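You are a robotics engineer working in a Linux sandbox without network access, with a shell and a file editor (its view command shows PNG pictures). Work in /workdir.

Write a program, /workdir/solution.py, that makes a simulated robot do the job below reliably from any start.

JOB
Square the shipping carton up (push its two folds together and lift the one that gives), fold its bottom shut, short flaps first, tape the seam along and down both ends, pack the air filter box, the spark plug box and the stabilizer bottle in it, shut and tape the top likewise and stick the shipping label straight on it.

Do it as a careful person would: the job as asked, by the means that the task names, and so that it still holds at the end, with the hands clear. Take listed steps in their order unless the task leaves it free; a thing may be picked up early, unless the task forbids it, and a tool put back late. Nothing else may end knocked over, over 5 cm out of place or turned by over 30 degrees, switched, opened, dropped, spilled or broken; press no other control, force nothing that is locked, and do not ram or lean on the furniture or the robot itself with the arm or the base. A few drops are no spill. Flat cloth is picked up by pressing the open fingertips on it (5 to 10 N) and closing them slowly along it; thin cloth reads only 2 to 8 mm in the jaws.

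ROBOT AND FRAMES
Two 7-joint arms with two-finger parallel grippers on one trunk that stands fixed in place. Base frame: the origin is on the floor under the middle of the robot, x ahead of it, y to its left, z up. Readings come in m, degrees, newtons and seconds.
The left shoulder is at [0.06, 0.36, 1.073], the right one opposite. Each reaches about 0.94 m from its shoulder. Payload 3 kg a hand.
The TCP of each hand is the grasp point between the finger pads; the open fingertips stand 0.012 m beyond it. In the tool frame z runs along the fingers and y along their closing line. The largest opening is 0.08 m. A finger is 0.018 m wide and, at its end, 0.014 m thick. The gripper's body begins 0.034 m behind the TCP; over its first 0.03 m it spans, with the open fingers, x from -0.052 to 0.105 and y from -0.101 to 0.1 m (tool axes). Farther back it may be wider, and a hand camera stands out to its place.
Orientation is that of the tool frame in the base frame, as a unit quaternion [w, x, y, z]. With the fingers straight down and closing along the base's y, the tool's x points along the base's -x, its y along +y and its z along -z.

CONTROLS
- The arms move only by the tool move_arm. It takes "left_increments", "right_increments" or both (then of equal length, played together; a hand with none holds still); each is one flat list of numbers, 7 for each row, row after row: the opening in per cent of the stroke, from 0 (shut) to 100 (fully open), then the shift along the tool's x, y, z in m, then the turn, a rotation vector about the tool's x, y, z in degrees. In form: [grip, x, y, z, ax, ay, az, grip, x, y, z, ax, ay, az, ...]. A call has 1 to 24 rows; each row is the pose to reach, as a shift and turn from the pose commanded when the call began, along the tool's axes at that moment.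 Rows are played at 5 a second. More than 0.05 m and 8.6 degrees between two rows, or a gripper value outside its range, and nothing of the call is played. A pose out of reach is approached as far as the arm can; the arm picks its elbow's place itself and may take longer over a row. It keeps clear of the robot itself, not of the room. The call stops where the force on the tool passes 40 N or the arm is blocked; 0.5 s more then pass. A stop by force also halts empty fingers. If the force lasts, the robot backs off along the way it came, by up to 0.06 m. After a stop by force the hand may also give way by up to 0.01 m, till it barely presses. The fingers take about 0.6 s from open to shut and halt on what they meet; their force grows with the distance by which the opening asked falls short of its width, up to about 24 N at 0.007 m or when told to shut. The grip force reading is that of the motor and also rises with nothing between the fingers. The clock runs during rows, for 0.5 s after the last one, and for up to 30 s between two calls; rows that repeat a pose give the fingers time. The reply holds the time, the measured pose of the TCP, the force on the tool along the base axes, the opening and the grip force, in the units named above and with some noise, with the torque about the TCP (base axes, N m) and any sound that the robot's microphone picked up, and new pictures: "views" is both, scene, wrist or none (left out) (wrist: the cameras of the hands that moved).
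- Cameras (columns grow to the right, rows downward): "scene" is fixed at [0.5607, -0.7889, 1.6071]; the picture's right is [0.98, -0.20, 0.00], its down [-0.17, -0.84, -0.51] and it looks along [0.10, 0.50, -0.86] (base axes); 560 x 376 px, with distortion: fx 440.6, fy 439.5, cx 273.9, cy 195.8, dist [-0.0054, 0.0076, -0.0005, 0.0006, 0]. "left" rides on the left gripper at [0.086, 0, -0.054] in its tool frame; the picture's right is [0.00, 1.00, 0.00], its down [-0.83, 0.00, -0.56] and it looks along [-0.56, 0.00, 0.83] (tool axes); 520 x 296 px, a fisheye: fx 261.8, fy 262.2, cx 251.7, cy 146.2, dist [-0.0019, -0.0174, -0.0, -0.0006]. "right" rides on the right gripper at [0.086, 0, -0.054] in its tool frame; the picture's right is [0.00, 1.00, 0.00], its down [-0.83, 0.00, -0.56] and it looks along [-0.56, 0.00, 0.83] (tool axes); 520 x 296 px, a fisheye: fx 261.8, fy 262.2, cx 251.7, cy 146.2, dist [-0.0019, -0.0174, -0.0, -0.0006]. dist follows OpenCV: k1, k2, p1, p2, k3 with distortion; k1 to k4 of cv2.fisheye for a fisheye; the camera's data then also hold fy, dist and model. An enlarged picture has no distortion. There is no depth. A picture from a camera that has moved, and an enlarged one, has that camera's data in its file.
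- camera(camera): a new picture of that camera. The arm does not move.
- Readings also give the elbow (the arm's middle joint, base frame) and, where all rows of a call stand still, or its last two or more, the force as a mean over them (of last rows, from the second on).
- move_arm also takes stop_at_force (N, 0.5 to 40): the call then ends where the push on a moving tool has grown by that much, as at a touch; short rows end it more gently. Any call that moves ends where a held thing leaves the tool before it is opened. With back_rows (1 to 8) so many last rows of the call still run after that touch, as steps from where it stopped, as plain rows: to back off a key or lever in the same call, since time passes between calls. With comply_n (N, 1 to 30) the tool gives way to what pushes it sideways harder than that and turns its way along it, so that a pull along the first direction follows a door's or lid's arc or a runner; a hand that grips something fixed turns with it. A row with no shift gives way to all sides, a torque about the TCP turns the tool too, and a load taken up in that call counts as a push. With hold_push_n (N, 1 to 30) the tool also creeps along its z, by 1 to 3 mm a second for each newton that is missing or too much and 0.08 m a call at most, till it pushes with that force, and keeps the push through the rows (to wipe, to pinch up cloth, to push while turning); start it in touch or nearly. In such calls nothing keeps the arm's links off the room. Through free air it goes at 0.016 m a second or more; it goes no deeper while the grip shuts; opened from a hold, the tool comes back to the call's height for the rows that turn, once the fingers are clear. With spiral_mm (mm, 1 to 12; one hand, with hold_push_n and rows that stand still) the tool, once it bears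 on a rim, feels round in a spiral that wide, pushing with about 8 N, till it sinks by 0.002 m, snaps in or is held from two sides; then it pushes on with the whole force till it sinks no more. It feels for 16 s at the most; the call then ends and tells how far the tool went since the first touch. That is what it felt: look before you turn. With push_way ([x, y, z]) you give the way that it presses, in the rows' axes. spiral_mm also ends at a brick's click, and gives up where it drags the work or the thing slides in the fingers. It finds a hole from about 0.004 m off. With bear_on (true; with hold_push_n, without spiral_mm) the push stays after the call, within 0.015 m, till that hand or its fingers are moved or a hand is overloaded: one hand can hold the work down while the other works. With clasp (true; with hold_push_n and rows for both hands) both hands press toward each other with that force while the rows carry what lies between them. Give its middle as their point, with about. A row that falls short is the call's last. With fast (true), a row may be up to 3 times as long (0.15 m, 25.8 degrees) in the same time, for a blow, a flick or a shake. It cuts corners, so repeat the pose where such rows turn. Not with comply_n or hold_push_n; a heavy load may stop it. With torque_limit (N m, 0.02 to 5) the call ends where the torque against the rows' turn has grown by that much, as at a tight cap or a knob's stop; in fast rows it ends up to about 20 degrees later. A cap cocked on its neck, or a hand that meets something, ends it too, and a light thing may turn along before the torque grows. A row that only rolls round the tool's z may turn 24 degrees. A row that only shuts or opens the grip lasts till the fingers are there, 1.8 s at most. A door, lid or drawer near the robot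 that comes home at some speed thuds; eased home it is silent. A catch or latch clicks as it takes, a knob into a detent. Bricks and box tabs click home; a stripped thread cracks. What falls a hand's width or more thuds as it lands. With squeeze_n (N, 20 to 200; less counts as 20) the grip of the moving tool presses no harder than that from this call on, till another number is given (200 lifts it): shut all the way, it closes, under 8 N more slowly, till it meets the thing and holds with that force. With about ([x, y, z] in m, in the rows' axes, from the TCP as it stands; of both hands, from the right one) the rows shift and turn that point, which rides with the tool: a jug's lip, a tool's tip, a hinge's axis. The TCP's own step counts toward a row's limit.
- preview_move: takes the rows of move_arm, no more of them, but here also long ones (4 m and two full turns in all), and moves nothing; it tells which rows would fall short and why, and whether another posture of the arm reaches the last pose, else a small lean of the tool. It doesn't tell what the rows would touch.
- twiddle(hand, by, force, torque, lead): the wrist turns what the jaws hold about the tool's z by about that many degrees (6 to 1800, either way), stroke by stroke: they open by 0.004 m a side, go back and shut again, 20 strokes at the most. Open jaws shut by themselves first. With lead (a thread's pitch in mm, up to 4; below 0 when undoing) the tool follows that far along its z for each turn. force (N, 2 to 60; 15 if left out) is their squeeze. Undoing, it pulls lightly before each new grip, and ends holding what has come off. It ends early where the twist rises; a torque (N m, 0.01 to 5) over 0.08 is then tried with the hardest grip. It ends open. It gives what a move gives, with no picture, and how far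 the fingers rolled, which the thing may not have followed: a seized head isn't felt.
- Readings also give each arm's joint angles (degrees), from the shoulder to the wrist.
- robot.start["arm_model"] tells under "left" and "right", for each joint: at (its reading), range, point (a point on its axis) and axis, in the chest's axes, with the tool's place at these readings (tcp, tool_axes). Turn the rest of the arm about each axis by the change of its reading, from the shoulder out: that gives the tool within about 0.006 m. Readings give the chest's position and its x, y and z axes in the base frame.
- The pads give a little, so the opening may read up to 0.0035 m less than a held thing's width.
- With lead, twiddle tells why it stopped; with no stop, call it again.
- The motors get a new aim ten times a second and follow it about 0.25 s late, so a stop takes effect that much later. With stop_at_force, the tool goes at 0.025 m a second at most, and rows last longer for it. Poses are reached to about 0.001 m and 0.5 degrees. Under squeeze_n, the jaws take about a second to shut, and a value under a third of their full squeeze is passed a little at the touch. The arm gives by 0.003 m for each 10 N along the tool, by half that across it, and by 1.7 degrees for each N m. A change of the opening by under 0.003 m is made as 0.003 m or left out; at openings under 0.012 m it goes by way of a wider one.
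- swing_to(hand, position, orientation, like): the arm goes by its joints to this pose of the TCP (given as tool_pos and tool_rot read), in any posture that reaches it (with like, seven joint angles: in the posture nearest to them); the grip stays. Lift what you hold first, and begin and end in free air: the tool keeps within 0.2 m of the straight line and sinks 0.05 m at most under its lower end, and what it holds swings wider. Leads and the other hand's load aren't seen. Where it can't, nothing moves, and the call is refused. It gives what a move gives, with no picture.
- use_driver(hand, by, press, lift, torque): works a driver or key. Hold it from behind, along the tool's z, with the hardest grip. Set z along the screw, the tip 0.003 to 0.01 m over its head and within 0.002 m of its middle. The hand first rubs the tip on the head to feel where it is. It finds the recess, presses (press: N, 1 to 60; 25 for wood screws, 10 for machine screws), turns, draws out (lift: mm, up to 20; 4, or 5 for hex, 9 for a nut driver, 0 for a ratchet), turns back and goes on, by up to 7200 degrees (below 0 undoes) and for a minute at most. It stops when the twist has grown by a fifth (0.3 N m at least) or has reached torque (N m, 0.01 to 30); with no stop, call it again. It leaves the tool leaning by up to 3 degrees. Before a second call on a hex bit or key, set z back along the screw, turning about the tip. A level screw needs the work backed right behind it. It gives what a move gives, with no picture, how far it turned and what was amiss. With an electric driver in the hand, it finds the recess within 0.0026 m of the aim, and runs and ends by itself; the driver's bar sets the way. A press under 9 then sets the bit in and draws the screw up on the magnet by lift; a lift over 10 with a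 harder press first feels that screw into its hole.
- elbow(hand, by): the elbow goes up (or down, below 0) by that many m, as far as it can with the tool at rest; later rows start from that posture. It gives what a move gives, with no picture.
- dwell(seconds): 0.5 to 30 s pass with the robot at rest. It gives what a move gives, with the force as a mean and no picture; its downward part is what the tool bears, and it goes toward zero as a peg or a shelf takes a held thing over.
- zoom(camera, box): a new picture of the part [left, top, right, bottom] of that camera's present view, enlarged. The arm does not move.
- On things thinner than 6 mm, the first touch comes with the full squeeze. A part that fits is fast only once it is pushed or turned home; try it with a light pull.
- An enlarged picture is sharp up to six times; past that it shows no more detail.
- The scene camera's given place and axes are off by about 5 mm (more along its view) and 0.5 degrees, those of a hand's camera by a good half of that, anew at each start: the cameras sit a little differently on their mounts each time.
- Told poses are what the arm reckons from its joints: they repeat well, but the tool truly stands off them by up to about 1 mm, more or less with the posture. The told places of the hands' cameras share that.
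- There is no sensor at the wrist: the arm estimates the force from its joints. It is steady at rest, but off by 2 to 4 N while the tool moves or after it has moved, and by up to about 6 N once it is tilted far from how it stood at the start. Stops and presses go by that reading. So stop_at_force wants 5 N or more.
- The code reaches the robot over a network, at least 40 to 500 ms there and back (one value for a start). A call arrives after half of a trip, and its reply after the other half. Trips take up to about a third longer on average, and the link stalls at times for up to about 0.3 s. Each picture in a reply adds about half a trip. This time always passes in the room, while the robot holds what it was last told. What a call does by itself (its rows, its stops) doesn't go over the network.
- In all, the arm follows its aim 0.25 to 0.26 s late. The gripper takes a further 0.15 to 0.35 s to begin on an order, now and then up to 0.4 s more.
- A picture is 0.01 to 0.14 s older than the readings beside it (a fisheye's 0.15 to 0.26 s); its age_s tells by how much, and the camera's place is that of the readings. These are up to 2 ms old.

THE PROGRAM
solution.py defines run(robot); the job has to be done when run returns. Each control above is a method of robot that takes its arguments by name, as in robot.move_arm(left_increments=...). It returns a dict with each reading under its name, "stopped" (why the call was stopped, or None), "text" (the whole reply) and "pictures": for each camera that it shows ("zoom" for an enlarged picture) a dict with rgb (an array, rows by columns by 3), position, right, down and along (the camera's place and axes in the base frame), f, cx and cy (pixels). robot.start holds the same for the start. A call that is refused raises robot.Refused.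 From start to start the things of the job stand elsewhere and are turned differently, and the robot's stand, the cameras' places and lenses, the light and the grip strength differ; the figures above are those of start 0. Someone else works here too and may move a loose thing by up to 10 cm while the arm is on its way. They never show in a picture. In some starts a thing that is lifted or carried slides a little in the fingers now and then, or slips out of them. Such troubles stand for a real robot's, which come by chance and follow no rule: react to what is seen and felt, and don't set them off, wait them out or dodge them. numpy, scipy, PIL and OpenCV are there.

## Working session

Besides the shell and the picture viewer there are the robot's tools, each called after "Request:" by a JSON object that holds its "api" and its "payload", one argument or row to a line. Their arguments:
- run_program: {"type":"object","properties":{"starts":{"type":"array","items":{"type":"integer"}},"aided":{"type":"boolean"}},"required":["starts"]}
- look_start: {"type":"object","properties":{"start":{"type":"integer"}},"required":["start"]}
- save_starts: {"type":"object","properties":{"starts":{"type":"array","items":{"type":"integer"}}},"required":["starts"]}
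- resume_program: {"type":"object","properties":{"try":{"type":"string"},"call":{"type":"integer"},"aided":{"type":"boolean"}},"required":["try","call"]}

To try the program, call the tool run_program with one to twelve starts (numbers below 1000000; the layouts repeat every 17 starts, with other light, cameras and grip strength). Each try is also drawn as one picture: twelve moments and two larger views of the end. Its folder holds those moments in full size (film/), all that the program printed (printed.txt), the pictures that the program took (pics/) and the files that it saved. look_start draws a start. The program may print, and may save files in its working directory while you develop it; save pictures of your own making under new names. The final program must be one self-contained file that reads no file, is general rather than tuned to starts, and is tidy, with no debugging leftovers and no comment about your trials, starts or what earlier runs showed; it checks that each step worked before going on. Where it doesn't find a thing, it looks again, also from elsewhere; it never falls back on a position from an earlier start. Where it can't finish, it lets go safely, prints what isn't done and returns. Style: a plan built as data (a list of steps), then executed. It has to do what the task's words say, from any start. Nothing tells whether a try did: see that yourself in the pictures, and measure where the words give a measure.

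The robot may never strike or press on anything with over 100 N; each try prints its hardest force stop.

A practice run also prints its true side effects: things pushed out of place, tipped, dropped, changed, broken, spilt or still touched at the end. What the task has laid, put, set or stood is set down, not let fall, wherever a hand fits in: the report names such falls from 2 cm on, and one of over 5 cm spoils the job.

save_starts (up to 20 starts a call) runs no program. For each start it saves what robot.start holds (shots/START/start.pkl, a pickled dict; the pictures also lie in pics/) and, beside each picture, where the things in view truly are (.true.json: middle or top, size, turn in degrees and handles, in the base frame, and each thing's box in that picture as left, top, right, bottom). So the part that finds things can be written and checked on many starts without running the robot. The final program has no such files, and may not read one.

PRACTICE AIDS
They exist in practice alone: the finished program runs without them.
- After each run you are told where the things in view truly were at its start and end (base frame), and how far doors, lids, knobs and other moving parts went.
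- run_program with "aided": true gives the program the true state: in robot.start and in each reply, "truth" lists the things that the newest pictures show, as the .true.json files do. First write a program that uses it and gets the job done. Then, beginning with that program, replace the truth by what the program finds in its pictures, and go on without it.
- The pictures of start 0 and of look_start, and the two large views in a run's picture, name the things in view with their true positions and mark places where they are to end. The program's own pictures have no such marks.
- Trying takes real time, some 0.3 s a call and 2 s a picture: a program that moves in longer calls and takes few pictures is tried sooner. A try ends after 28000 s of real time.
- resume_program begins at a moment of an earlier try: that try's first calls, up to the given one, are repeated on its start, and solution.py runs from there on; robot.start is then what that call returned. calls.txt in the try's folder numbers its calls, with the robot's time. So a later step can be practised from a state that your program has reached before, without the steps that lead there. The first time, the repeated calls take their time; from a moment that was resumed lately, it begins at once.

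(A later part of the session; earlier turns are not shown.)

```bash
cd /workdir && cat src/i_places.py src/j_bench.py
```

```text
# ---------------------------------------------------------------- choosing places

SHARED = np.array([0.68, -0.26, 0])  # about here both arms reach, and the feeder and the gun leave room
STRETCH = 0.705


def lowest(points):
    """Of the points over each small patch of the table, the lowest."""
    points = points[np.argsort(points[:, 2])]
    return points[np.unique(np.round(points[:, :2] / 0.008), axis=0, return_index=True)[1]]


def rim(box):
    """Points along a box's edges."""
    return edge_samples(tuple(box.half), box.round, 0.02)[:, :3] @ box.R.T + box.c


def part(items, first, last):
    return items[int(first * len(items)):int(np.ceil(last * len(items)))]


def hands_sweep(strokes, span=(0, 1)):
    return [placed(hand_shape(pose.grip), pose) for hand in HANDS
            for pose in densify(part(path_of(hand, strokes), *span), 0.025)]


def sweep(strokes, carton, to, span=(0, 1)):
    """The points that the hands and the carton pass through."""
    stages = [carton.changed(c=pose.p, M=pose.R) for pose in way(carton, to, 0)[:-1]] + [to]
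    return lowest(np.vstack(hands_sweep(strokes, span)
                            + [rim(solid) for stage in part(stages, *span) for solid in stage.solids()]))


def excess(value, easy, hard):
    """A cost that is 0 up to an easy value and 1 at a hard one, and steep beyond that."""
    share = np.maximum((value - easy) / (hard - easy), 0)
    return share ** 3 + 30 * np.maximum(share - 1, 0)


class Station:
    """The steps that are done in one place, from the carry that leads there to the one that leads away."""

    def __init__(self, bench, carton, steps):
        self.bench, self.arms = bench, bench.rig.arms
        carton = carton.posed(SHARED, carton.M)
        self.first, self.paths, self.eases = steps[0].after(carton), [], {}
        points, feet = [], []
        for step in steps:
            to = step.after(carton)
            strokes = step.strokes(carton, to)
            span = (0.6, 1) if step is steps[0] else (0, 0.4) if step.strokes is carrying else (0, 1)
            points.append(sweep(strokes, carton, to, span))
            feet += [skin(Box(to.c, to.M, OUTER))] * (span[1] == 1)
            self.paths += [(hand, part(path_of(hand, strokes), *span)) for hand in HANDS if path_of(hand, strokes)]
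            carton = to
        self.points, self.feet = lowest(np.vstack(points)), np.vstack(feet)
        self.last, self.reserved = carton, NOTHING
        if steps[-1].strokes is labelling:
            self.reserved = lowest(np.vstack(hands_sweep([Stroke(peeling(bench.things[FEEDER]))])))
        self.tools = [(hand, np.array([pose.p for pose in path]), np.array([pose.R[:, 2] for pose in path]))
                      for hand, path in self.paths]

    def motion(self, dx, dy, turn):
        return Pose(self.first.c + [dx, dy, 0] - level(turn) @ self.first.c, level(turn))

    def strain(self, *shift):
        """What it costs in reach, and in overhang at the table's edge, to do the steps so far off."""
        motion = self.motion(*shift)
        stretch = max(self.arms[hand].stretch(placed(places, motion), ways @ motion.R.T).max()
                      for hand, places, ways in self.tools)
        return excess(stretch, 0.64, STRETCH) + excess(self.bench.front - placed(self.feet, motion)[:, 0].min(), -0.02, 0.02)

    def crowding(self, *shift):
        """What it costs in nearness to the things that have to stay where they are, and to the hand at the feeder."""
        motion = self.motion(*shift)
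        return excess(min(clearance(placed(self.points, motion), self.bench.solids(*GOODS)),
                          clearance(placed(self.reserved, inverse(motion)), self.last.bulk())), 0.05, 0.008)

    def cramp(self, dx, dy, turn):
        """What it costs in nearness to the joints' limits."""
        cell = round(dx / 0.025), round(dy / 0.04), turn
        if cell not in self.eases:
            self.eases[cell] = min(self.bench.rig.best_ease(hand, [compose(self.motion(dx, dy, turn), pose) for pose in path])
                                   for hand, path in self.paths)
        return excess(self.eases[cell], 16, 3)

    def best_place(self):
        """The carton at the cheapest place; the costs that take long are reckoned only where they matter."""
        shifts = itertools.product(np.arange(-0.11, 0.09, 0.01), np.arange(-0.14, 0.11, 0.01), range(-20, 21, 5))
        queue = sorted((np.sum(np.square(shift) / [0.1, 0.1, 2000]), 0, shift) for shift in shifts)
        costs = self.strain, self.crowding, self.cramp
        while True:
            cost, known, shift = heapq.heappop(queue)
            if known == len(costs):
                return self.first.moved(*shift)
            heapq.heappush(queue, (cost + costs[known](*shift), known + 1, shift))


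# ---------------------------------------------------------------- keeping track of the table

PARKED = {"left": Pose(np.array([0.42, 0.42, 1.08]), DOWN, 100), "right": Pose(np.array([0.42, -0.62, 1.08]), DOWN, 100)}
# x, y, z and twist of the stops from which each hand's camera surveys the table
SURVEY = {"right": [(0.53, -0.33, 1.08, 0), (0.64, -0.15, 1.02, -70), (0.68, -0.52, 1.02, 70), (0.62, -0.56, 1.0, 0)],
          "left": [(0.56, -0.22, 1.03, 15), (0.66, -0.06, 1.02, -80), (0.64, 0.06, 1.0, 0)]}
SURE_OF_CARTON = 0.42


def looking(target, towards, distance, dip):
    """The hand whose camera looks at a target from so far, toward a bearing and down by an angle."""
    R = aim(blend(heading(towards), -Z, dip + 34), -heading(towards))
    return Pose(target - distance * blend(heading(towards), -Z, dip) - R @ CAMERA, R, 100)


class Bench:
    """What is known of the table, kept up to date with the hands' cameras."""

    def __init__(self, rig):
        self.rig = rig
        self.mounts = {hand: np.zeros(6) for hand in HANDS}
        self.carton, self.front, self.walls = None, None, []
        self.things, self.packed = {}, {}
        self.doubted, self.unwatched = set(), {LEAFLET}

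    def solids(self, *without):
        return [solid._replace(half=np.maximum(solid.half, 0.007))
                for name, thing in self.things.items() if name not in without for solid in thing.solids()]

    def obstacles(self, *without):
        return self.solids(*without) + self.walls + (self.carton.bulk() if self.carton else [])

    def park(self, hand):
        if np.linalg.norm(self.rig.told[hand].p - PARKED[hand].p) > 0.01:
            self.rig.travel(hand, PARKED[hand], self.obstacles())

    def go(self, hand, pose, then=()):
        """Take one hand to a pose, after parking the other one if that is in its way."""
        points = [self.rig.outline(hand, stage) for stage in densify([pose, *then])]
        beyond = (pose.p[1] - self.rig.told[OTHER[hand]].p[1]) * (1 if hand == "right" else -1)
        if beyond > -0.15 or clearance(np.vstack(points), self.rig.other_hand(hand)) < 0.04:
            self.park(OTHER[hand])
        self.rig.travel(hand, pose, self.obstacles(), then)

    def go_both(self, paths, boxes=()):
        """Take both hands to where their paths begin; the right one first if it is on the left one's side."""
        crossed = self.rig.told["right"].p[1] > paths["left"][0].p[1] - 0.22
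        for hand in HANDS[::-1] if crossed else HANDS:
            self.rig.travel(hand, paths[hand][0], self.obstacles() + list(boxes), paths[hand][1:])

    def view(self, hand, pose=None):
        if pose:
            self.go(hand, pose)
        picture = self.rig.call("camera", camera=hand)["pictures"][hand]
        return View(picture, gripping(self.rig.pose(hand), grip_for(self.rig.gap(hand))), self.mounts[hand],
                    self.rig.other_hand(hand))

    def survey(self):
        """Find the flat carton, the table's edges and the other things, and how the cameras sit on the hands."""
        self.carton, self.things = None, {}
        offset = np.random.default_rng(int(self.rig.reading["clock"])).uniform(-0.03, 0.03, 3) * [1, 1, 0]
        views = []
        for hand, stops in SURVEY.items():
            self.park(OTHER[hand])
            views += [self.view(hand, Pose(np.array(stop[:3]) + offset, level(stop[3]) @ DOWN, 100)) for stop in stops]
        _, flat = find_carton(views, [lying(SHARED + [0.04, -0.07, 0], -90, 2)], (0.16, 0.22), 50)
        flat = lying(flat.c, flat.yaw, 2)

        def model(v):
            self.mounts["left"][:], self.mounts["right"][:] = v[3:9], v[9:]
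            return flat.moved(*v[:3]).solids()

        best = fit(views, model, np.zeros(15), [0.02, 0.02, 5] + ([0.003] * 3 + [0.0055] * 3) * 2,
                   reaches=(9, 7, 5, 3, 2, 2), noise=4)
        shares = [agreement([view], model(best)) for view in views]
        require(all(share > 0.35 for share, count in shares if count > 60), "the flat carton is not clearly seen")
        self.carton = flat.moved(*best[:3])
        self.front = table_front([view.behind(self.carton.solids()) for view in views])
        self.walls = [right_wall(views)]
        likeness, leaflet = find(LEAFLET, views, [np.array([1.05, -0.3, TABLE + 0.04])])
        if likeness > LIKELY:
            self.things[LEAFLET] = leaflet
        for name in (FEEDER, GUN, *GOODS):
            self.seek(name, views)

    def confirm(self, name, views):
        """Whether the pictures show a thing about where it is thought to be; its place is then corrected."""
        likeness, match = find_nearby([view.behind(self.obstacles(name)) for view in views], self.things[name])
        if likeness > LIKELY:
            self.things[name] = match
        return likeness > LIKELY

    def locate(self, name, views, thorough=False):
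        """Whether the pictures show a thing in the open carton or anywhere on the table; if thorough, also propped up."""
        if not views or self.is_inside(name, views):
            return bool(views)
        views = [view.behind(self.obstacles(name)) for view in views]
        match = snapped(views, self.things[name]) if name in self.things else None
        likeness = match.likeness(views) if match else 0
        if likeness < CERTAIN or not match.is_upright():
            likeness, match = best_of([(likeness + 0.05, match), find(name, views, coloured_places(name, views))])
        if thorough and likeness < LIKELY + 0.15 and name != FEEDER:
            leaning, propped = find_propped(name, views, coloured_places(name, views))
            likeness, match = best_of([(likeness, match), (leaning - 0.2, propped)])
        found = likeness > LIKELY and match.c[0] < FARTHEST
        if found:
            self.things[name] = match
        return found

    def is_inside(self, name, views):
        """Whether the pictures show a good in the open carton; it then counts as packed."""
        carton = self.carton
        if name not in GOODS or carton.far_flaps.min() < 90 or carton.u[2] < 0.9 or carton.flaps.max() > 0:
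            return False
        views = [view.behind(carton.solids()) for view in views]
        places = [place for place in coloured_places(name, views, FLOOR)
                  if distance_to(Box(carton.c, carton.M, HALF), place) < 0 and any(view.sees(place[None]) for view in views)]
        match = find(name, views, places, FLOOR)[1]
        if match:
            self.packed[name] = match
            self.things.pop(name, None)
        return bool(match)

    def showing(self, name, views):
        """Those of the pictures that should show nearly all of a thing from near."""
        thing = self.things[name]
        points = rim(thing.solids()[0])
        near = [view.behind(self.obstacles(name)) for view in views if np.linalg.norm(view.p - thing.c) < 0.65]
        return [view for view in near if view.sees(points).mean() > 0.85]

    def views_of(self, target, boxes):
        """Two pictures of a place on the table, from near and from where the least is in the way."""
        hand = HANDS[int(target[1] < -0.1)]
        arm, spots, options = self.rig.arms[hand], skin(drum(at_height(target, TABLE + 0.025), UPRIGHT, 0.04, 0.01)), []
        for ahead, aside in itertools.product((0.03, 0.11), (-25, 25, -55, 55, -85, 85, 0)):
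            towards = bearing(target - arm.shoulder) + aside
            pose = looking(at_height(target, TABLE) + ahead * heading(towards), towards, 0.42, 54)
            pose = next((pose for pose in (shifted(pose, up * Z) for up in np.arange(0, 0.2, 0.03))
                         if clearance(self.rig.outline(hand, pose), self.obstacles()) > 0.03), None)
            if pose and arm.stretch(pose.p, pose.R[:, 2]) < STRETCH - 0.01:
                options.append((hidden(spots, pose.p + pose.R @ CAMERA, boxes).sum(), aside, pose))
        views = {}
        for _, aside, pose in sorted(options, key=lambda option: option[0]):
            if len(views) < 2 and aside not in views:
                with contextlib.suppress(Trouble):
                    views[aside] = self.view(hand, pose)
        return list(views.values())

    def seek(self, name, views=()):
        """Find a thing in the given pictures, if they show it plainly; or look where it was, and then all over the table."""
        if views and self.locate(name, views):
            if name in self.packed or (self.things[name].is_upright() and self.showing(name, views)):
                return
        last = self.things[name].c if name in self.things else SHARED
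        grid = [np.array([x, y, TABLE]) for x in (0.62, 0.84) for y in (-0.72, -0.44, -0.16, 0.12)]
        for target in sorted([last] + grid, key=lambda target: np.linalg.norm(target - last)):
            for _ in range(3):
                if not self.locate(name, self.views_of(target, self.obstacles(name)), thorough=True):
                    break
                if name in self.packed or np.linalg.norm((self.things[name].c - target)[:2]) < 0.07:
                    return
                target = self.things[name].c
        raise Trouble(f"the {name} is not to be seen")

    def look(self, *guesses):
        """Find the carton, which should be in one of the guessed states, from both sides; then check the rest."""
        self.carton, before = guesses[0], self.carton
        if any(abs(guess.n[2]) > 0.9 for guess in guesses):
            guesses += tuple(lying(before.c, -90, skew) for skew in (2, 25, 40, 55, 70))
        for aside, distance in (60, 0.48), (35, 0.55), (80, 0.5):
            self.go_both({hand: [looking(guesses[0].c, towards, distance, 44)]
                          for hand, towards in zip(HANDS, (-aside, aside))}, before.bulk())
            for hand in HANDS:
                self.rig.straighten(hand)
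            views = [self.view(hand) for hand in HANDS]
            behind = [view.behind(self.solids()) for view in views]
            share, carton = fitted_carton(behind, guesses[0])
            if share < SURE_OF_CARTON + 0.1:
                share, carton = best_of([(share, carton), find_carton(behind, guesses, 0.13, 45)])
            if share > SURE_OF_CARTON:
                self.carton = carton
                self.review(views)
                return views
        self.carton = before
        raise Trouble("the carton is not clearly seen")

    def review(self, views=()):
        """Look for the things that are in doubt, and for those that the pictures should show and don't."""
        for name, thing in self.things.items():
            clear = self.showing(name, views)
            if clear and name not in self.unwatched and max(thing.likeness(clear), snapped(clear, thing).likeness(clear)) < 0.45:
                self.doubted.add(name)
        for name in sorted(self.doubted):
            with contextlib.suppress(Trouble):
                self.seek(name, views)
                self.doubted.remove(name)
```

```bash
cd /workdir && cat src/h_moves.py src/d_carton.py
```

```text
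# ---------------------------------------------------------------- strokes of the hands

# Waypoints for one hand or both, in m and degrees a row, with rows of rest at the end.  A push of
# `limit` N means a jam; a stroke with `gauge` presses the fingertips on the table to feel its height.
Stroke = namedtuple("Stroke", "left right step turn hold limit gauge", defaults=[None, None, 0.018, 8, 1, None, False])


def pair(sides, pose_for, stages, **pace):
    """A stroke through some stages in which each hand works on its own side of the carton."""
    return Stroke(*([pose_for(k, *np.atleast_1d(stage)) for stage in stages] for k in sides), **pace)


def path_of(hand, strokes):
    return [pose for stroke in strokes for pose in getattr(stroke, hand) or ()]


def edge_at(point, R, grip):
    """The pose that puts the fingertips' edge on the camera's side at a point."""
    return Pose(point - R @ FINGERTIP, R, grip)


def way(carton, to, lift):
    """The carton on its way to another place or stance, so far over the table."""
    over = [carton.posed(pose.p, pose.R).pose for pose in [carton.pose] + interpolate(carton.pose, to.pose, 12)]
    return [shifted(pose, lift * Z) for pose in over] + over[-1:]


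def carried(pose, carton, to, lift):
    return [compose(stage, relative(carton.pose, pose)) for stage in way(carton, to, lift)]


def dragging(carton, to):
    """Both fingertips of the right hand press on the flat carton and slide it along."""
    press = Pose(at_height(carton.c + 0.02 * carton.a, TABLE + 0.019), level(carton.yaw + 90) @ DOWN, 100)
    path = carried(press, carton, to, 0)
    return [Stroke(right=[shifted(press, 0.02 * Z)]), Stroke(right=[press], step=0.005, hold=2),
            Stroke(right=path, step=0.012, turn=3), Stroke(right=[shifted(path[-1], 0.04 * Z)])]


# By the walls' angle: the left hand's lean, its height on the wall, and how far the carton slides along.
RISING = np.array([(20, 10, 0.004, 0), (26, 15, 0.0055, 0), (32, 22, 0.0075, 0.005), (40, 30, 0.01, 0.01),
                   (48, 38, 0.013, 0.02), (56, 45, 0.016, 0.03), (64, 52, 0.024, 0.04), (72, 58, 0.032, 0.05),
                   (80, 64, 0.04, 0.05), (90, 70, 0.045, 0.05)])


def squared(carton):
    slide = RISING[-1, 3] - np.interp(carton.skew, RISING[:, 0], RISING[:, 3])
    return lying(carton.wall(2) + slide * carton.a, carton.yaw, 90)


def squaring(carton, to):
    """Push the folds together, lift the right one and bend the walls past square, so that they stay."""
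    a = carton.a
    left_fold, right_fold = (at_height(carton.wall(2), TABLE) + along * a for along in (-0.11, 0.26))

    def edge(k, point, lean):
        out = (-a, a)[k]
        return edge_at(point, aim(-blend(Z, out, lean), -out), 60)

    def flat(k, inward, up):
        if k == 0:
            return edge(0, left_fold + inward * a + (0.003 + up) * Z, 8)
        return edge(1, right_fold - inward * a + (0.0088 + up) * Z, 12)

    def rising(k, angle, out=0.0, up=0.0):
        lean, height, slide = (np.interp(angle, RISING[:, 0], column) for column in RISING.T[1:])
        middle, wall = at_height(to.c, TABLE + 0.0035 + up) + (slide - RISING[-1, 3]) * a, blend(a, Z, angle)
        if k == 0:
            point = middle - (0.107 + out) * a + (height - 0.0035) / wall[2] * wall + CARD * blend(Z, -a, angle)
            return edge(0, point, lean)
        return edge(1, middle + (0.11 + out) * a + 0.15 * wall - (0.006 * Z if angle > 50 else 0.002 * a), 12)

    if carton.skew < 12:
        start = [pair((0, 1), flat, [(-0.008, 0.012)]),
                 Stroke([flat(0, -0.008, -0.003)], [flat(1, -0.008, -0.0076)], step=0.004, hold=2, gauge=True),
                 pair((0, 1), flat, [(-0.008, 0)], step=0.004, hold=2),
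                 pair((0, 1), flat, [(0.015, 0)], step=0.002, hold=2),
                 Stroke(right=[flat(1, 0.015, 0.03)], step=0.003)]
    else:
        first = max(20, carton.skew)
        up = 0.0085 if first > 50 else 0.001
        start = [pair((0, 1), rising, [(first, 0.02, up)]),
                 pair((0, 1), rising, [(first, -0.003, up), (first, -0.002, 0)], step=0.004)]
    aside = rising(0, 90, 0.12, 0.15)._replace(R=rising(0, 50).R)
    return start + [
        pair((0, 1), rising, [angle for angle in RISING[:, 0] if angle > min(carton.skew, 89)], step=0.008),
        Stroke(left=[rising(0, 90, 0.03, 0.02), aside], step=0.03),
        Stroke(right=[rising(1, angle) for angle in (100, 110, 120, 130)], step=0.008, hold=60),
        Stroke(right=[rising(1, angle, 0.03, 0.02) for angle in (130, 110, 90)], step=0.012),
        Stroke(right=[rising(1, 90, 0.06, 0.05)])]


def clasping(carton, to, sides, offset, camera):
    """Clasp two opposite walls between the hands and tip the carton over."""
    def hold(k, away):
        out = carton.outward(k)
        return edge_at(carton.wall(k) + offset + (CARD + away) * out, aim(-blend(out, camera, 13), camera), 50)

    tight, loose, clear = ([carried(hold(k, away), carton, to, 0.012) for k in sides] for away in (-0.0045, 0.02, 0.035))
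    return [pair(sides, hold, [0.02]), pair(sides, hold, [-0.0045], step=0.006, hold=2),
            Stroke(*(path[:1] for path in tight), step=0.006),
            Stroke(*(path[1:-1] for path in tight), step=0.01, turn=4),
            Stroke(*(path[-1:] for path in tight), step=0.004, hold=2),
            Stroke(*([near[-1], shifted(far[-1], 0.04 * Z)] for near, far in zip(loose, clear)))]


def edge_pinch(carton, k, angle, grip, aside=0.0, slant=0):
    """The jaws over the free edge of a long flap, the camera toward -a and slanted that way."""
    hinge, along, normal = carton.flap(k, angle)
    p = hinge + (FLAP - 0.014) * along + CARD / 2 * normal + aside * carton.a
    return Pose(p, aim(-blend(along, -carton.a, slant), -carton.a), grip)


def by_the_flap(carton, to, hand, lift, aside, slant):
    """Carry the carton by its -n long flap."""
    pinch = edge_pinch(carton, 2, carton.flaps[2], 50, aside, slant)
    path = carried(gripping(pinch, 0), carton, to, lift)
    loose = gripping(path[-1], 50)
    return [Stroke(**{hand: poses}, **pace) for poses, pace in (
        ([backed(pinch, 0.045)], {}), ([pinch], {}), ([gripping(pinch, 0)], dict(hold=5)),
        (path[:-1], dict(turn=5)), (path[-1:], dict(step=0.006)), ([loose], dict(hold=4)), ([backed(loose, 0.05)], {}))]


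def carrying(carton, to):
    """Bring the carton to another place or stance in the way that its present stance allows."""
    if carton.skew < 12:
        return dragging(carton, to)
    if abs(carton.n[2]) > 0.9:
        return clasping(carton, to, SHORT, 0.03 * carton.n + 0.018 * carton.u, blend(carton.n, carton.u, 54))
    if carton.flaps[2:].max() > 20 and carton.u[2] > 0.9:
        return clasping(carton, to, (3, 2), 0.025 * carton.u, blend(carton.u, -carton.a, 15))
    if carton.u[2] < -0.9:
        return clasping(carton, to, LONG, -0.055 * carton.a - 0.012 * carton.u, blend(-carton.u, -carton.a, 40))
    if abs(carton.a[2]) > 0.9:
        return by_the_flap(carton, to, "left", 0.012, -0.06, 35)
    return by_the_flap(carton, to, "right", 0.002, 0, 0)


def pushing(carton, k, angle, radius, lean, camera):
    """The open hand leaning outward, its inmost fingertip corners on a flap's outer face."""
    hinge, along, normal = carton.flap(k, angle)
    out = carton.outward(k)
    R = aim(-blend(Z, out, lean), camera)
    corners = np.array([(x, side * y, z) for side in (-1, 1) if side * R[:, 1] @ out < 0.1
                        for x in (-.009, .009) for y in (0.04, 0.054) for z in (0.0123, 0)]) @ R.T
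    heights = corners @ normal
    weights = np.exp((heights.min() - heights) / 0.001)
    spot = weights @ corners / weights.sum()
    return Pose(hinge + radius * along - spot + (CARD + spot @ normal - heights.min()) * normal, R, 100)


def creasing_short(carton, _):
    """Push both short flaps far inward and hold them there, so that they spring back to shut."""
    def push(k, angle, out=0.0, up=0.0):
        radius, lean = np.interp(angle, [0, 60, 135], [0.062, 0.05, 0.04]), np.interp(angle, [-45, 0, 135], [62, 45, 25])
        return shifted(pushing(carton, k, angle, radius, lean, -carton.n), out * carton.outward(k) + up * Z - 0.015 * carton.n)

    first = carton.flaps[:2].min() - 8
    return [pair(SHORT, push, [(first, 0.03, 0.01)]), pair(SHORT, push, np.linspace(first, 135, 14), step=0.01),
            pair(SHORT, push, [141, 147], step=0.004, hold=75),
            pair(SHORT, push, [135, 115, 100, 80, 60, (40, 0.02, 0.03)])]


def creasing_long(carton, _):
    """Push both long flaps down on the short ones; they spring back half way."""
    def push(k, angle, away=0.0):
        radius, lean = np.interp(angle, [0, 76], [0.06, 0.05]), np.interp(angle, [-30, 0, 76], [55, 50, 40])
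        return shifted(pushing(carton, k, angle, radius, lean, carton.outward(k)), away * (carton.outward(k) + Z))

    first = carton.flaps[2:].min() - 12
    return [pair((3, 2), push, [(first, 0.01)]), pair((3, 2), push, [first, first + 20], step=0.008),
            pair((3, 2), push, np.linspace(first + 20, 84, 9), step=0.005, hold=0, limit=24),
            pair((3, 2), push, [84], hold=40), pair((3, 2), push, [60, 40, 25, (25, 0.03)])]


def spreading(carton, sides, widest):
    """Bend two opposite flaps outward with the fingertips, from within."""
    def press(k, angle, back=0.0):
        hinge, along, _ = carton.flap(k, angle)
        out = carton.outward(k)
        return backed(edge_at(hinge + 0.058 * along, aim(-blend(Z, out, 25), out), 60), back)

    first = carton.flaps[list(sides)].max() + 14
    return [pair(sides, press, [(first, 0.05)]), pair(sides, press, [first], step=0.015),
            pair(sides, press, np.linspace(first, widest, 9), step=0.01, hold=10),
            pair(sides, press, [*np.linspace(widest, -15, 6), (-15, 0.05)], step=0.015)]


def spreading_short(carton, _):
    return spreading(carton, SHORT, -82)


def spreading_long(carton, _):
    return spreading(carton, (3, 2), -88)


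def raising_long(carton, _):
    """Pinch both spread long flaps and roll them up again."""
    def pinch(k, share, grip, back=0.0):
        angle = carton.flaps[k] + share * (-2 - carton.flaps[k])
        return backed(edge_pinch(carton, k, angle, grip, *((0.068, 0), (-0.068, 20))[k - 2]), back)

    return [pair((3, 2), pinch, [(0, 50, 0.045)]), pair((3, 2), pinch, [(0, 50)]),
            pair((3, 2), pinch, [(0, 0)], hold=5),
            pair((3, 2), pinch, [(share, 0) for share in np.linspace(0, 1, 7)], turn=5, hold=8),
            pair((3, 2), pinch, [(0.75, 0)], turn=5), pair((3, 2), pinch, [(0.75, 50)], hold=4),
            pair((3, 2), pinch, [(0.75, 50, 0.05)])]


def straddling(carton):
    """The left hand brings both long flaps down, one fingertip on each, near the -a end."""
    def pose(angle, half, press=0.0):
        c, s = cos_sin(angle)
        height = HALF[2] + ((HALF[1] - half) * c + CARD) / s - press
        R = aim(-blend(Z, -carton.a, 35), -carton.a)
        return edge_at(carton.c - 0.07 * carton.a + height * Z, R, grip_for(2 * half))

    return [Stroke([pose(30, 0.04, -0.02)]),
            Stroke([pose(*stage) for stage in ((30, 0.04), (40, 0.04), (50, 0.036), (60, 0.03), (75, 0.022),
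                                               (90, 0.018), (90, 0.018, 0.008))], step=0.006)]


def holding_down(carton, press):
    """Both left fingertips on the +n long flap beside the tape's lane, the hand leaning away from it."""
    point = carton.c - 0.02 * carton.a + 0.055 * carton.n + (OUTER[2] - press) * Z
    return edge_at(point, aim(-blend(Z, carton.n, 45), carton.n), 100)


# The hand leans so far that the handle all but touches its camera: so the heavy gun cannot droop in the jaws.
GUN_GRASP = Pose(np.array([-0.041, -0.0155, 0.004]), aim(-blend(Z, -X, 17), -X), 0)


def by_the_tail(gun, lean, side):
    """The hand over the end of the gun's handle and leaning away from the roller; side 1 turns its camera toward that."""
    ahead = unit(at_height(gun.R[:, 0], 0))
    return Pose(gun.p + gun.R @ [-0.135, -0.0155, 0] + 0.004 * Z, aim(-blend(Z, -ahead, lean), side * ahead), 70)


TAIL_GRASPS = (-1, 20), (-1, 0), (-1, -15), (1, 20), (1, 0), (1, 40)
HANGING_GUN = np.array([depth * blend(Z, X, angle) + aside * Y
                        for depth in (0.17, 0.28) for angle in (-30, 0, 30) for aside in (-0.05, 0.05)])


def laying_gun(gun, side):
    """The hand sets the hanging gun on its roller and lets it down flat."""
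    ahead = gun.R[:, 0]
    return [gripping(shifted(by_the_tail(gun, 20 + angle / 3, side), 0.29 * (ahead + blend(-ahead, Z, angle))), 0)
            for angle in (85, 70, 55, 40, 25, 12, 3)]


def toppling(gun, way, lean, camera):
    """The shut fingers push over the gun that stands on edge."""
    top = gun.body().c + 0.046 * Z
    return [Pose(top + on * way + up * Z, aim(-blend(Z, camera, lean), camera), 0)
            for on, up in ((-0.055, 0.05), (-0.055, 0), (0.035, 0), (0.035, 0.05))]


def drawing(thing, shift, lean, camera):
    """Both fingertips come down on a thing and draw it over the table."""
    top = at_height(thing.body().c, skin(thing.body())[:, 2].max() + FINGERTIP[2] - 0.0045 + abs(lean) * 0.00013)
    return [Pose(top + on * shift + up * Z, aim(-blend(Z, camera, lean), camera), 20)
            for on, up in ((0, 0.04), (0, 0), (1, 0), (1, 0.04))]


def rolling(carton, along, height, tilt):
    """The gun's frame with it upright in the lane, its roller so far toward -a and over the top."""
    G = frame(blend(-Z, -carton.a, tilt), blend(carton.a, -Z, tilt))
    return Pose(carton.c - along * carton.a + (OUTER[2] + 0.002 + height) * Z - G @ ROLLER, G)


def pressing(carton, along, tilt, force):
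    """As rolling, with the roller on the top, allowing for how the arm gives."""
    stiff, soft = blend(-Z, -carton.a, tilt + 11.5), blend(carton.a, -Z, tilt + 11.5)
    return shifted(rolling(carton, along, 0.01, tilt), -force * (0.00036 * stiff[2] * stiff + 0.0018 * soft[2] * soft))


def taping(carton, _):
    """In outline, where the hands go while they tape."""
    lane = [(-0.14, 0.03, -10), (-0.14, -0.042, -10), (-0.114, 0.005, -10), (0.1, 0.005, -15), (0.13, 0.005, -45),
            (0.125, -0.046, -60), (0.125, -0.046, -38), (0.15, 0.04, -45)]
    return straddling(carton) + [Stroke([holding_down(carton, 0)], [compose(rolling(carton, *at), GUN_GRASP) for at in lane])]


# Where the hand lets each good go: along and across the carton, how much higher than it took the good
# from the table, and its roll and lean in degrees.
Slot = namedtuple("Slot", "along across up roll lean")
PACKING_LEAN = 16
SLOTS = {AIR_FILTER: Slot(-0.036, -0.002, 0.021, -22, 16), SPARK_PLUG: Slot(0.041, -0.004, 0.0245, 23, 17),
         BOTTLE: Slot(0.006, -0.004, 0.0045, 0, PACKING_LEAN)}


def lowering(carton, slot, taken_at):
    """The right hand in the open carton, its camera over the -n wall."""
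    p = at_height(carton.c, taken_at + slot.up) + slot.along * carton.a + slot.across * carton.n
    return Pose(p, rot(-carton.n, slot.roll) @ aim(-blend(Z, carton.n, slot.lean), -carton.n), 60)


def packing(carton, _):
    """In outline, where the right hand goes while it packs."""
    return [Stroke(right=[lowering(carton, slot, TABLE + 2 * KINDS[name].stances[0][1]) for name, slot in SLOTS.items()])]


HANGING_LABEL = np.array([[-0.04, 0, 0.11], [0.04, 0, 0.11]])  # its far corners, seen from the hand


def peeling(feeder):
    """The left hand comes to the label's free end, rises with it as the jaws shut, and draws it off the feeder."""
    ahead = feeder.M[:, 0]
    return [Pose(feeder.c - back * ahead + up * Z, aim(blend(ahead, -Z, 32), -feeder.M[:, 1]), grip)
            for back, up, grip in ((0.099, 0.008, 40), (0.047, 0.008, 40), (0.047, 0.0175, 0), (0.074, 0.059, 0), (0.149, 0.109, 0))]


def label_place(carton):
    return carton.c + OUTER[2] * Z + 0.036 * carton.n


def laying(carton):
    """The left hand lets the hanging label's far edge down on the top, and then the rest of it."""
    far = label_place(carton) + 0.054 * carton.a
    return [Pose(far - back * carton.a + height * Z, aim(blend(carton.a, -Z, pitch), -carton.n), 0)
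            for back, height, pitch in ((0.077, 0.1, 32), (0.077, 0.07, 32), (0.088, 0.052, 34),
                                        (0.096, 0.036, 40), (0.097, 0.026, 46), (0.097, 0.022, 46))]


def labelling(carton, _):
    """The left hand lays the label; the right one holds its far end down while the left finger comes off the glue."""
    def holding(along, height, lean):
        return edge_at(label_place(carton) + along * carton.a + height * Z, aim(-blend(Z, carton.a, lean), carton.a), 30)

    path, waiting, over = laying(carton), holding(0.08, 0.09, 10), holding(0.04, 0.012, 26)
    loose = gripping(shifted(path[-1], 0.003 * blend(Z, carton.a, 46)), 10)
    return [Stroke(path[:1], [waiting]), Stroke(path, step=0.005, turn=3),
            Stroke(right=[over], step=0.012), Stroke(right=[holding(0.04, -0.005, 26)], step=0.004),
            Stroke([loose], hold=5), Stroke([shifted(loose, -0.06 * blend(carton.a, -Z, 20))], step=0.003),
            Stroke(right=[over, waiting])]


# ---------------------------------------------------------------- the carton

CARD = 0.0033
HALF = np.array([0.11, 0.075, 0.0505])
OUTER = HALF + [CARD, CARD, 0.0017]
FLAP, TAPE = 0.076, 0.048
HINGE, CREASE = (0.0445, HALF[2]), (0.047, HALF[2])  # short and long flaps: inner edge and middle of the fold
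TUBE = HALF[2] + FLAP
FLOOR = TABLE + 2 * CARD
SHORT, LONG = (0, 1), (2, 3)


class Carton:
    """The carton.

    Its axes are a along it, n across it and u toward the end that is being worked on.  `flaps`
    and `far_flaps` hold the angles at that end and at the other one, for the sides -a, +a, -n
    and +n: 0 in line with the wall, 90 shut, below 0 bent outward.  `skew` is the angle between
    its walls: about 0 folded flat, 90 square.
    """

    def __init__(self, c, M, flaps=(0, 0, 0, 0), far_flaps=(0, 0, 0, 0), skew=90):
        self.c, self.M, self.skew = np.array(c, float), M, skew
        self.flaps, self.far_flaps = np.array(flaps, float), np.array(far_flaps, float)
        self.a, self.n, self.u = M.T
        self.pose, self.yaw = Pose(self.c, M), bearing(self.a)

    def changed(self, **changes):
        return Carton(**{**dict(c=self.c, M=self.M, flaps=self.flaps, far_flaps=self.far_flaps, skew=self.skew),
                         **changes})

    def posed(self, c, M):
        """The same carton resting on the table over c."""
        below = OUTER[2] if (self.far_flaps if M[2, 2] > 0 else self.flaps).min() > 80 else TUBE
        height = np.abs(M[2]) @ [OUTER[0], HALF[1] * cos_sin(self.skew)[1] + CARD, below]
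        return self.changed(c=at_height(c, TABLE + height), M=M)

    def moved(self, dx, dy, turn):
        return self.changed(c=self.c + [dx, dy, 0], M=level(turn) @ self.M)

    def folded(self, which, angles):
        flaps = self.flaps.copy()
        flaps[list(which)] = angles
        return self.changed(flaps=flaps)

    def reversed(self):
        """The same carton, with its other end as the one to work on."""
        order = [0, 1, 3, 2]
        return Carton(self.c, self.M * [1, -1, -1], self.far_flaps[order], self.flaps[order], 180 - self.skew)

    def outward(self, k):
        return (blend(self.a, self.n, self.skew - 90), self.n)[k // 2] * (-1, 1)[k % 2]

    def wall(self, k):
        """The middle of a wall's inner face."""
        return self.c + HALF[k // 2] * (self.a, blend(self.a, self.n, self.skew))[k // 2] * (-1, 1)[k % 2]

    def flap(self, k, angle=None, end=1):
        """Middle of the hinge, direction from it to the free edge, and the outer face's normal."""
        if angle is None:
            angle = (self.flaps if end > 0 else self.far_flaps)[k]
        out, up = self.outward(k), end * self.u
        return self.wall(k) + HINGE[k // 2] * up, blend(up, -out, angle), blend(out, up, angle)

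    def flap_panel(self, k, angle=None, end=1):
        _, along, normal = self.flap(k, angle, end)
        crease = self.wall(k) + CARD / 2 * self.outward(k) + CREASE[k // 2] * end * self.u
        return block(crease + along * FLAP / 2, frame(along, normal), FLAP / 2, CARD / 2, HALF[1 - k // 2] - 0.003)

    def solids(self):
        """Boxes for the four walls, the four flaps, the four far flaps and, if the flaps are shut, the tape on them."""
        walls = [block(self.wall(k) + CARD / 2 * self.outward(k), frame(self.u, self.outward(k)),
                       CREASE[k // 2], CARD / 2, HALF[1 - k // 2]) for k in range(4)]
        tape = [block(self.c + OUTER[2] * self.u, self.M, OUTER[0], TAPE / 2, 0.0002)] if self.is_shut() else []
        return walls + [self.flap_panel(k, end=end) for end in (1, -1) for k in range(4)] + tape

    def is_shut(self):
        return self.flaps.min() >= 90

    def bulk(self):
        """Boxes to steer round."""
        return self.solids() + ([Box(self.c, self.M, HALF)] if self.skew > 80 else [])


def lying(c, yaw, skew):
    """The carton on its -n wall, its bottom flaps toward the robot at a yaw of -90."""
    return Carton(c, frame(heading(yaw), Z), skew=skew).posed(c, frame(heading(yaw), Z))
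```

```bash
cd /workdir && sed -n 262,366p src/k_job.py; cat dev/planlib.py; ls runs/099_start56 runs/099_start56/film
```

```text
        require(not rig.move(**{hand: pose}, step=0.005, stop_at_force=9), f"the hand met something at the {name}")
        rig.set_grip(hand, 0, squeeze_n=squeeze)
        require(abs(rig.gap(hand) + 0.0015 - grasp.width) < 0.005, f"the {name} is not between the jaws")
        bench.doubted.remove(name)
        self.hold(hand, bench.things.pop(name), grasp)
        rig.move(**{hand: shifted(rig.told[hand], lift * Z)}, step=0.012)

    def hold(self, hand, thing, grasp):
        """Note what a hand holds, and how."""
        self.held[hand] = thing.levelled() if thing.name in GOODS else thing, grasp
        self.rig.load[hand] = placed(placed(thing.skin(), inverse(thing.pose)), inverse(grasp.pose))

    def check_hold(self, hand):
        """See that a good is still held as it was taken."""
        thing, grasp = self.held[hand]
        if thing.name in GOODS:
            slide, grasp = seen_slide(self.bench.view(hand), self.rig.pose(hand), thing.name, grasp)
            if slide > 0.01:
                self.hold(hand, thing, grasp)
                raise Trouble(f"the {thing.name} has slid in the jaws")

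    def put_by(self, hand):
        """Put what a hand holds back where it was, or as near as there is room for the way it is held."""
        (thing, grasp), boxes = self.held[hand], self.bench.obstacles()
        places = self.free_places(thing, boxes) if thing.name in GOODS else ()
        place = next((place for place in places if self.has_room(hand, place, grasp, boxes)
                      and self.reaches(hand, place, grasp, boxes)), thing)
        self.put(hand, shifted(compose(place.pose, grasp.pose), 0.001 * Z))

    def put(self, hand, pose, above=0.08, rise=0.07, among_others=False):
        """Set down what a hand holds, with the hand at a pose and opening to that pose's grip."""
        rig, shut = self.rig, gripping(pose, 0)
        if above:
            self.bench.go(hand, shifted(shut, above * Z), [shut])
            self.check_hold(hand)
            rig.move(**{hand: shifted(shut, (0.04 if among_others else 0.018) * Z)}, hold=0)
        rig.move(**{hand: shut}, step=0.005, stop_at_force=6)
        require(not among_others or rig.told[hand].p[2] < pose.p[2] + 0.02, "something is in the way")
        rig.set_grip(hand, pose.grip)
        self.drop_from_mind(hand)
        rig.move(**{hand: shifted(rig.told[hand], rise * Z)}, hold=2)

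    def drop_from_mind(self, hand):
        """Note that a hand no longer holds its thing, which is thought to be where it was let go."""
        thing, grasp = self.held.pop(hand)
        self.rig.load[hand] = NOTHING
        there = compose(self.rig.told[hand], inverse(grasp.pose))
        turn = bearing((there.R @ thing.M.T)[:, 0])
        self.bench.things[thing.name] = thing.moved(*(there.p - thing.c)[:2], turn)
        self.bench.doubted.add(thing.name)

    def pack(self, step):
        bench, name = self.bench, step.subject
        if name not in bench.packed:
            self.get_ready(step)
            self.open_carton = bench.carton
            if not self.later_grasp(bench.things[name], ["right"]):
                self.move_good(name, ["right"])
            grasp = self.later_grasp(bench.things[name], ["right"], (), 0.007) or self.later_grasp(bench.things[name], ["right"])
            require(grasp, f"the {name} cannot be taken up")
            taken_at = compose(bench.things[name].pose, grasp.pose).p[2]
            self.take("right", name, grasp)
            pose = lowering(bench.carton, self.slot(name), taken_at)
            self.put("right", gripping(pose, grip_for(grasp.width + 0.014)), 0.18, 0.18, among_others=True)
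            bench.review([bench.view("right")])
        require(name in bench.packed, f"the {name} is not in the carton")

    def slot(self, name):
        """Where to let a good go; the bottle needs the floor and goes where it is farthest from the boxes."""
        carton, slot = self.bench.carton, SLOTS[name]
        boxes = [solid for good in self.bench.packed.values() for solid in good.solids()]
        alongs = np.arange(-0.019, 0.0195, 0.002) if name == BOTTLE else [slot.along]
        return slot._replace(along=max(alongs, key=lambda along: clearance(
            at_height(carton.c + along * carton.a, FLOOR + 0.01), boxes) - 0.1 * abs(along - slot.along)))

    # ---- the carton

    def play(self, strokes):
        rig, lift = self.rig, dict.fromkeys(HANDS, 0.0)
        for stroke in strokes:
            paths = {hand: [shifted(pose, lift[hand] * Z) for pose in path] for hand, path in zip(HANDS, stroke) if path}
            options = dict(squeeze_n=FIRM, **({"stop_at_force": stroke.limit} if stroke.limit else {}))
            require(not rig.move(**paths, step=stroke.step, turn=stroke.turn, hold=stroke.hold, **options), "the flaps jam")
            for hand in paths if stroke.gauge else ():
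                lift[hand] = np.clip(placed(fingers(60), rig.pose(hand))[:, 2].min() - TABLE, -0.002, 0.002)

    def perform(self, strokes):
        """Take the hands to where some strokes begin, and play them."""
        paths = {hand: path_of(hand, strokes) for hand in HANDS if path_of(hand, strokes)}
        if len(paths) == 2:
            self.bench.go_both(paths)
        else:
            (hand, path), = paths.items()
            self.bench.go(hand, path[0], path)
        self.play(strokes[1:])

    def get_ready(self, step):
        """See to it that what a step builds on still holds, and that the carton stands where the step is done."""
        self.choose_places()
        earlier = PLAN[:PLAN.index(step)][::-1]
        if step.needs:
            self.handle(next(other for other in earlier if other.strokes is step.needs))
        if step.strokes is not carrying and (self.bench.carton.skew < 12 or step.strokes is not squaring):
            placing = next(other for other in earlier if other.strokes is carrying)
            if not placing.done(self.bench.carton, self.outcome(placing, self.bench.carton), 2):
exec(open('/workdir/dev/per.py').read())
L=pickle.load(open('/workdir/dev/layouts.pkl','rb'))
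def fake_packer(n):
    P=Packer(Fake(14)); b=P.bench; b.front=L[n]['front']; b.things={k:Thing(k,*v) for k,v in L[n].items() if k in KINDS}; b.carton=lying(*L[n]['flat'],2)
    P.log=[]; P.flat=b.carton; P.bring_gun=lambda to:None; P.get_ready=lambda s:None
    def take(hand,name,grasp,*a): t=b.things.pop(name); P.held[hand]=t,grasp; P.log.append(f'{hand[0]}:{name[:3]}({t.c[0]*100:.0f},{t.c[1]*100:.0f}){"P"*bool(grasp.packs)}')
    def put(hand,pose,*a,**k): P.rig.told[hand]=pose; n=P.held[hand][0].name; P.drop_from_mind(hand); c=b.things[n].c; P.log[-1]+=f'>({c[0]*100:.0f},{c[1]*100:.0f})'
    P.take,P.put=take,put; b.seek=b.review=lambda *a:None; b.view=lambda *a:None
    return P
def state_packer(run,step):
    st=pickle.load(open(glob.glob(f'/workdir/runs/{run}*')[0]+f'/state{step:02d}.pkl','rb')); P=fake_packer(14); b=P.bench; K=lambda d: Carton(**d) if d else None
    b.carton,b.front,P.open_carton,P.flat,P.fixed=K(st['carton']),st['front'],K(st['open']),K(st['flat']),st['fixed'][:16]
    b.things={n:Thing(n,*v) for n,v in st['things'].items()}
    P.places={PLAN[i]:K(d) for i,d in st['places'].items()}; P.sweeps={PLAN[i]:None if p is None else np.float64(p) for i,p in st['sweeps'].items()}
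    return P
runs/099_start56:
calls.txt
film
film.png
log.txt
pics
printed.txt
rec.pkl
solution.py
state00.pkl
state01.pkl
state02.pkl
state03.pkl
state04.pkl
trace.txt

runs/099_start56/film:
00_0s.png
01_15s.png
02_35s.png
03_74s.png
04_88s.png
05_101s.png
06_119s.png
07_137s.png
08_157s.png
09_174s.png
10_213s.png
11_230s.png
```

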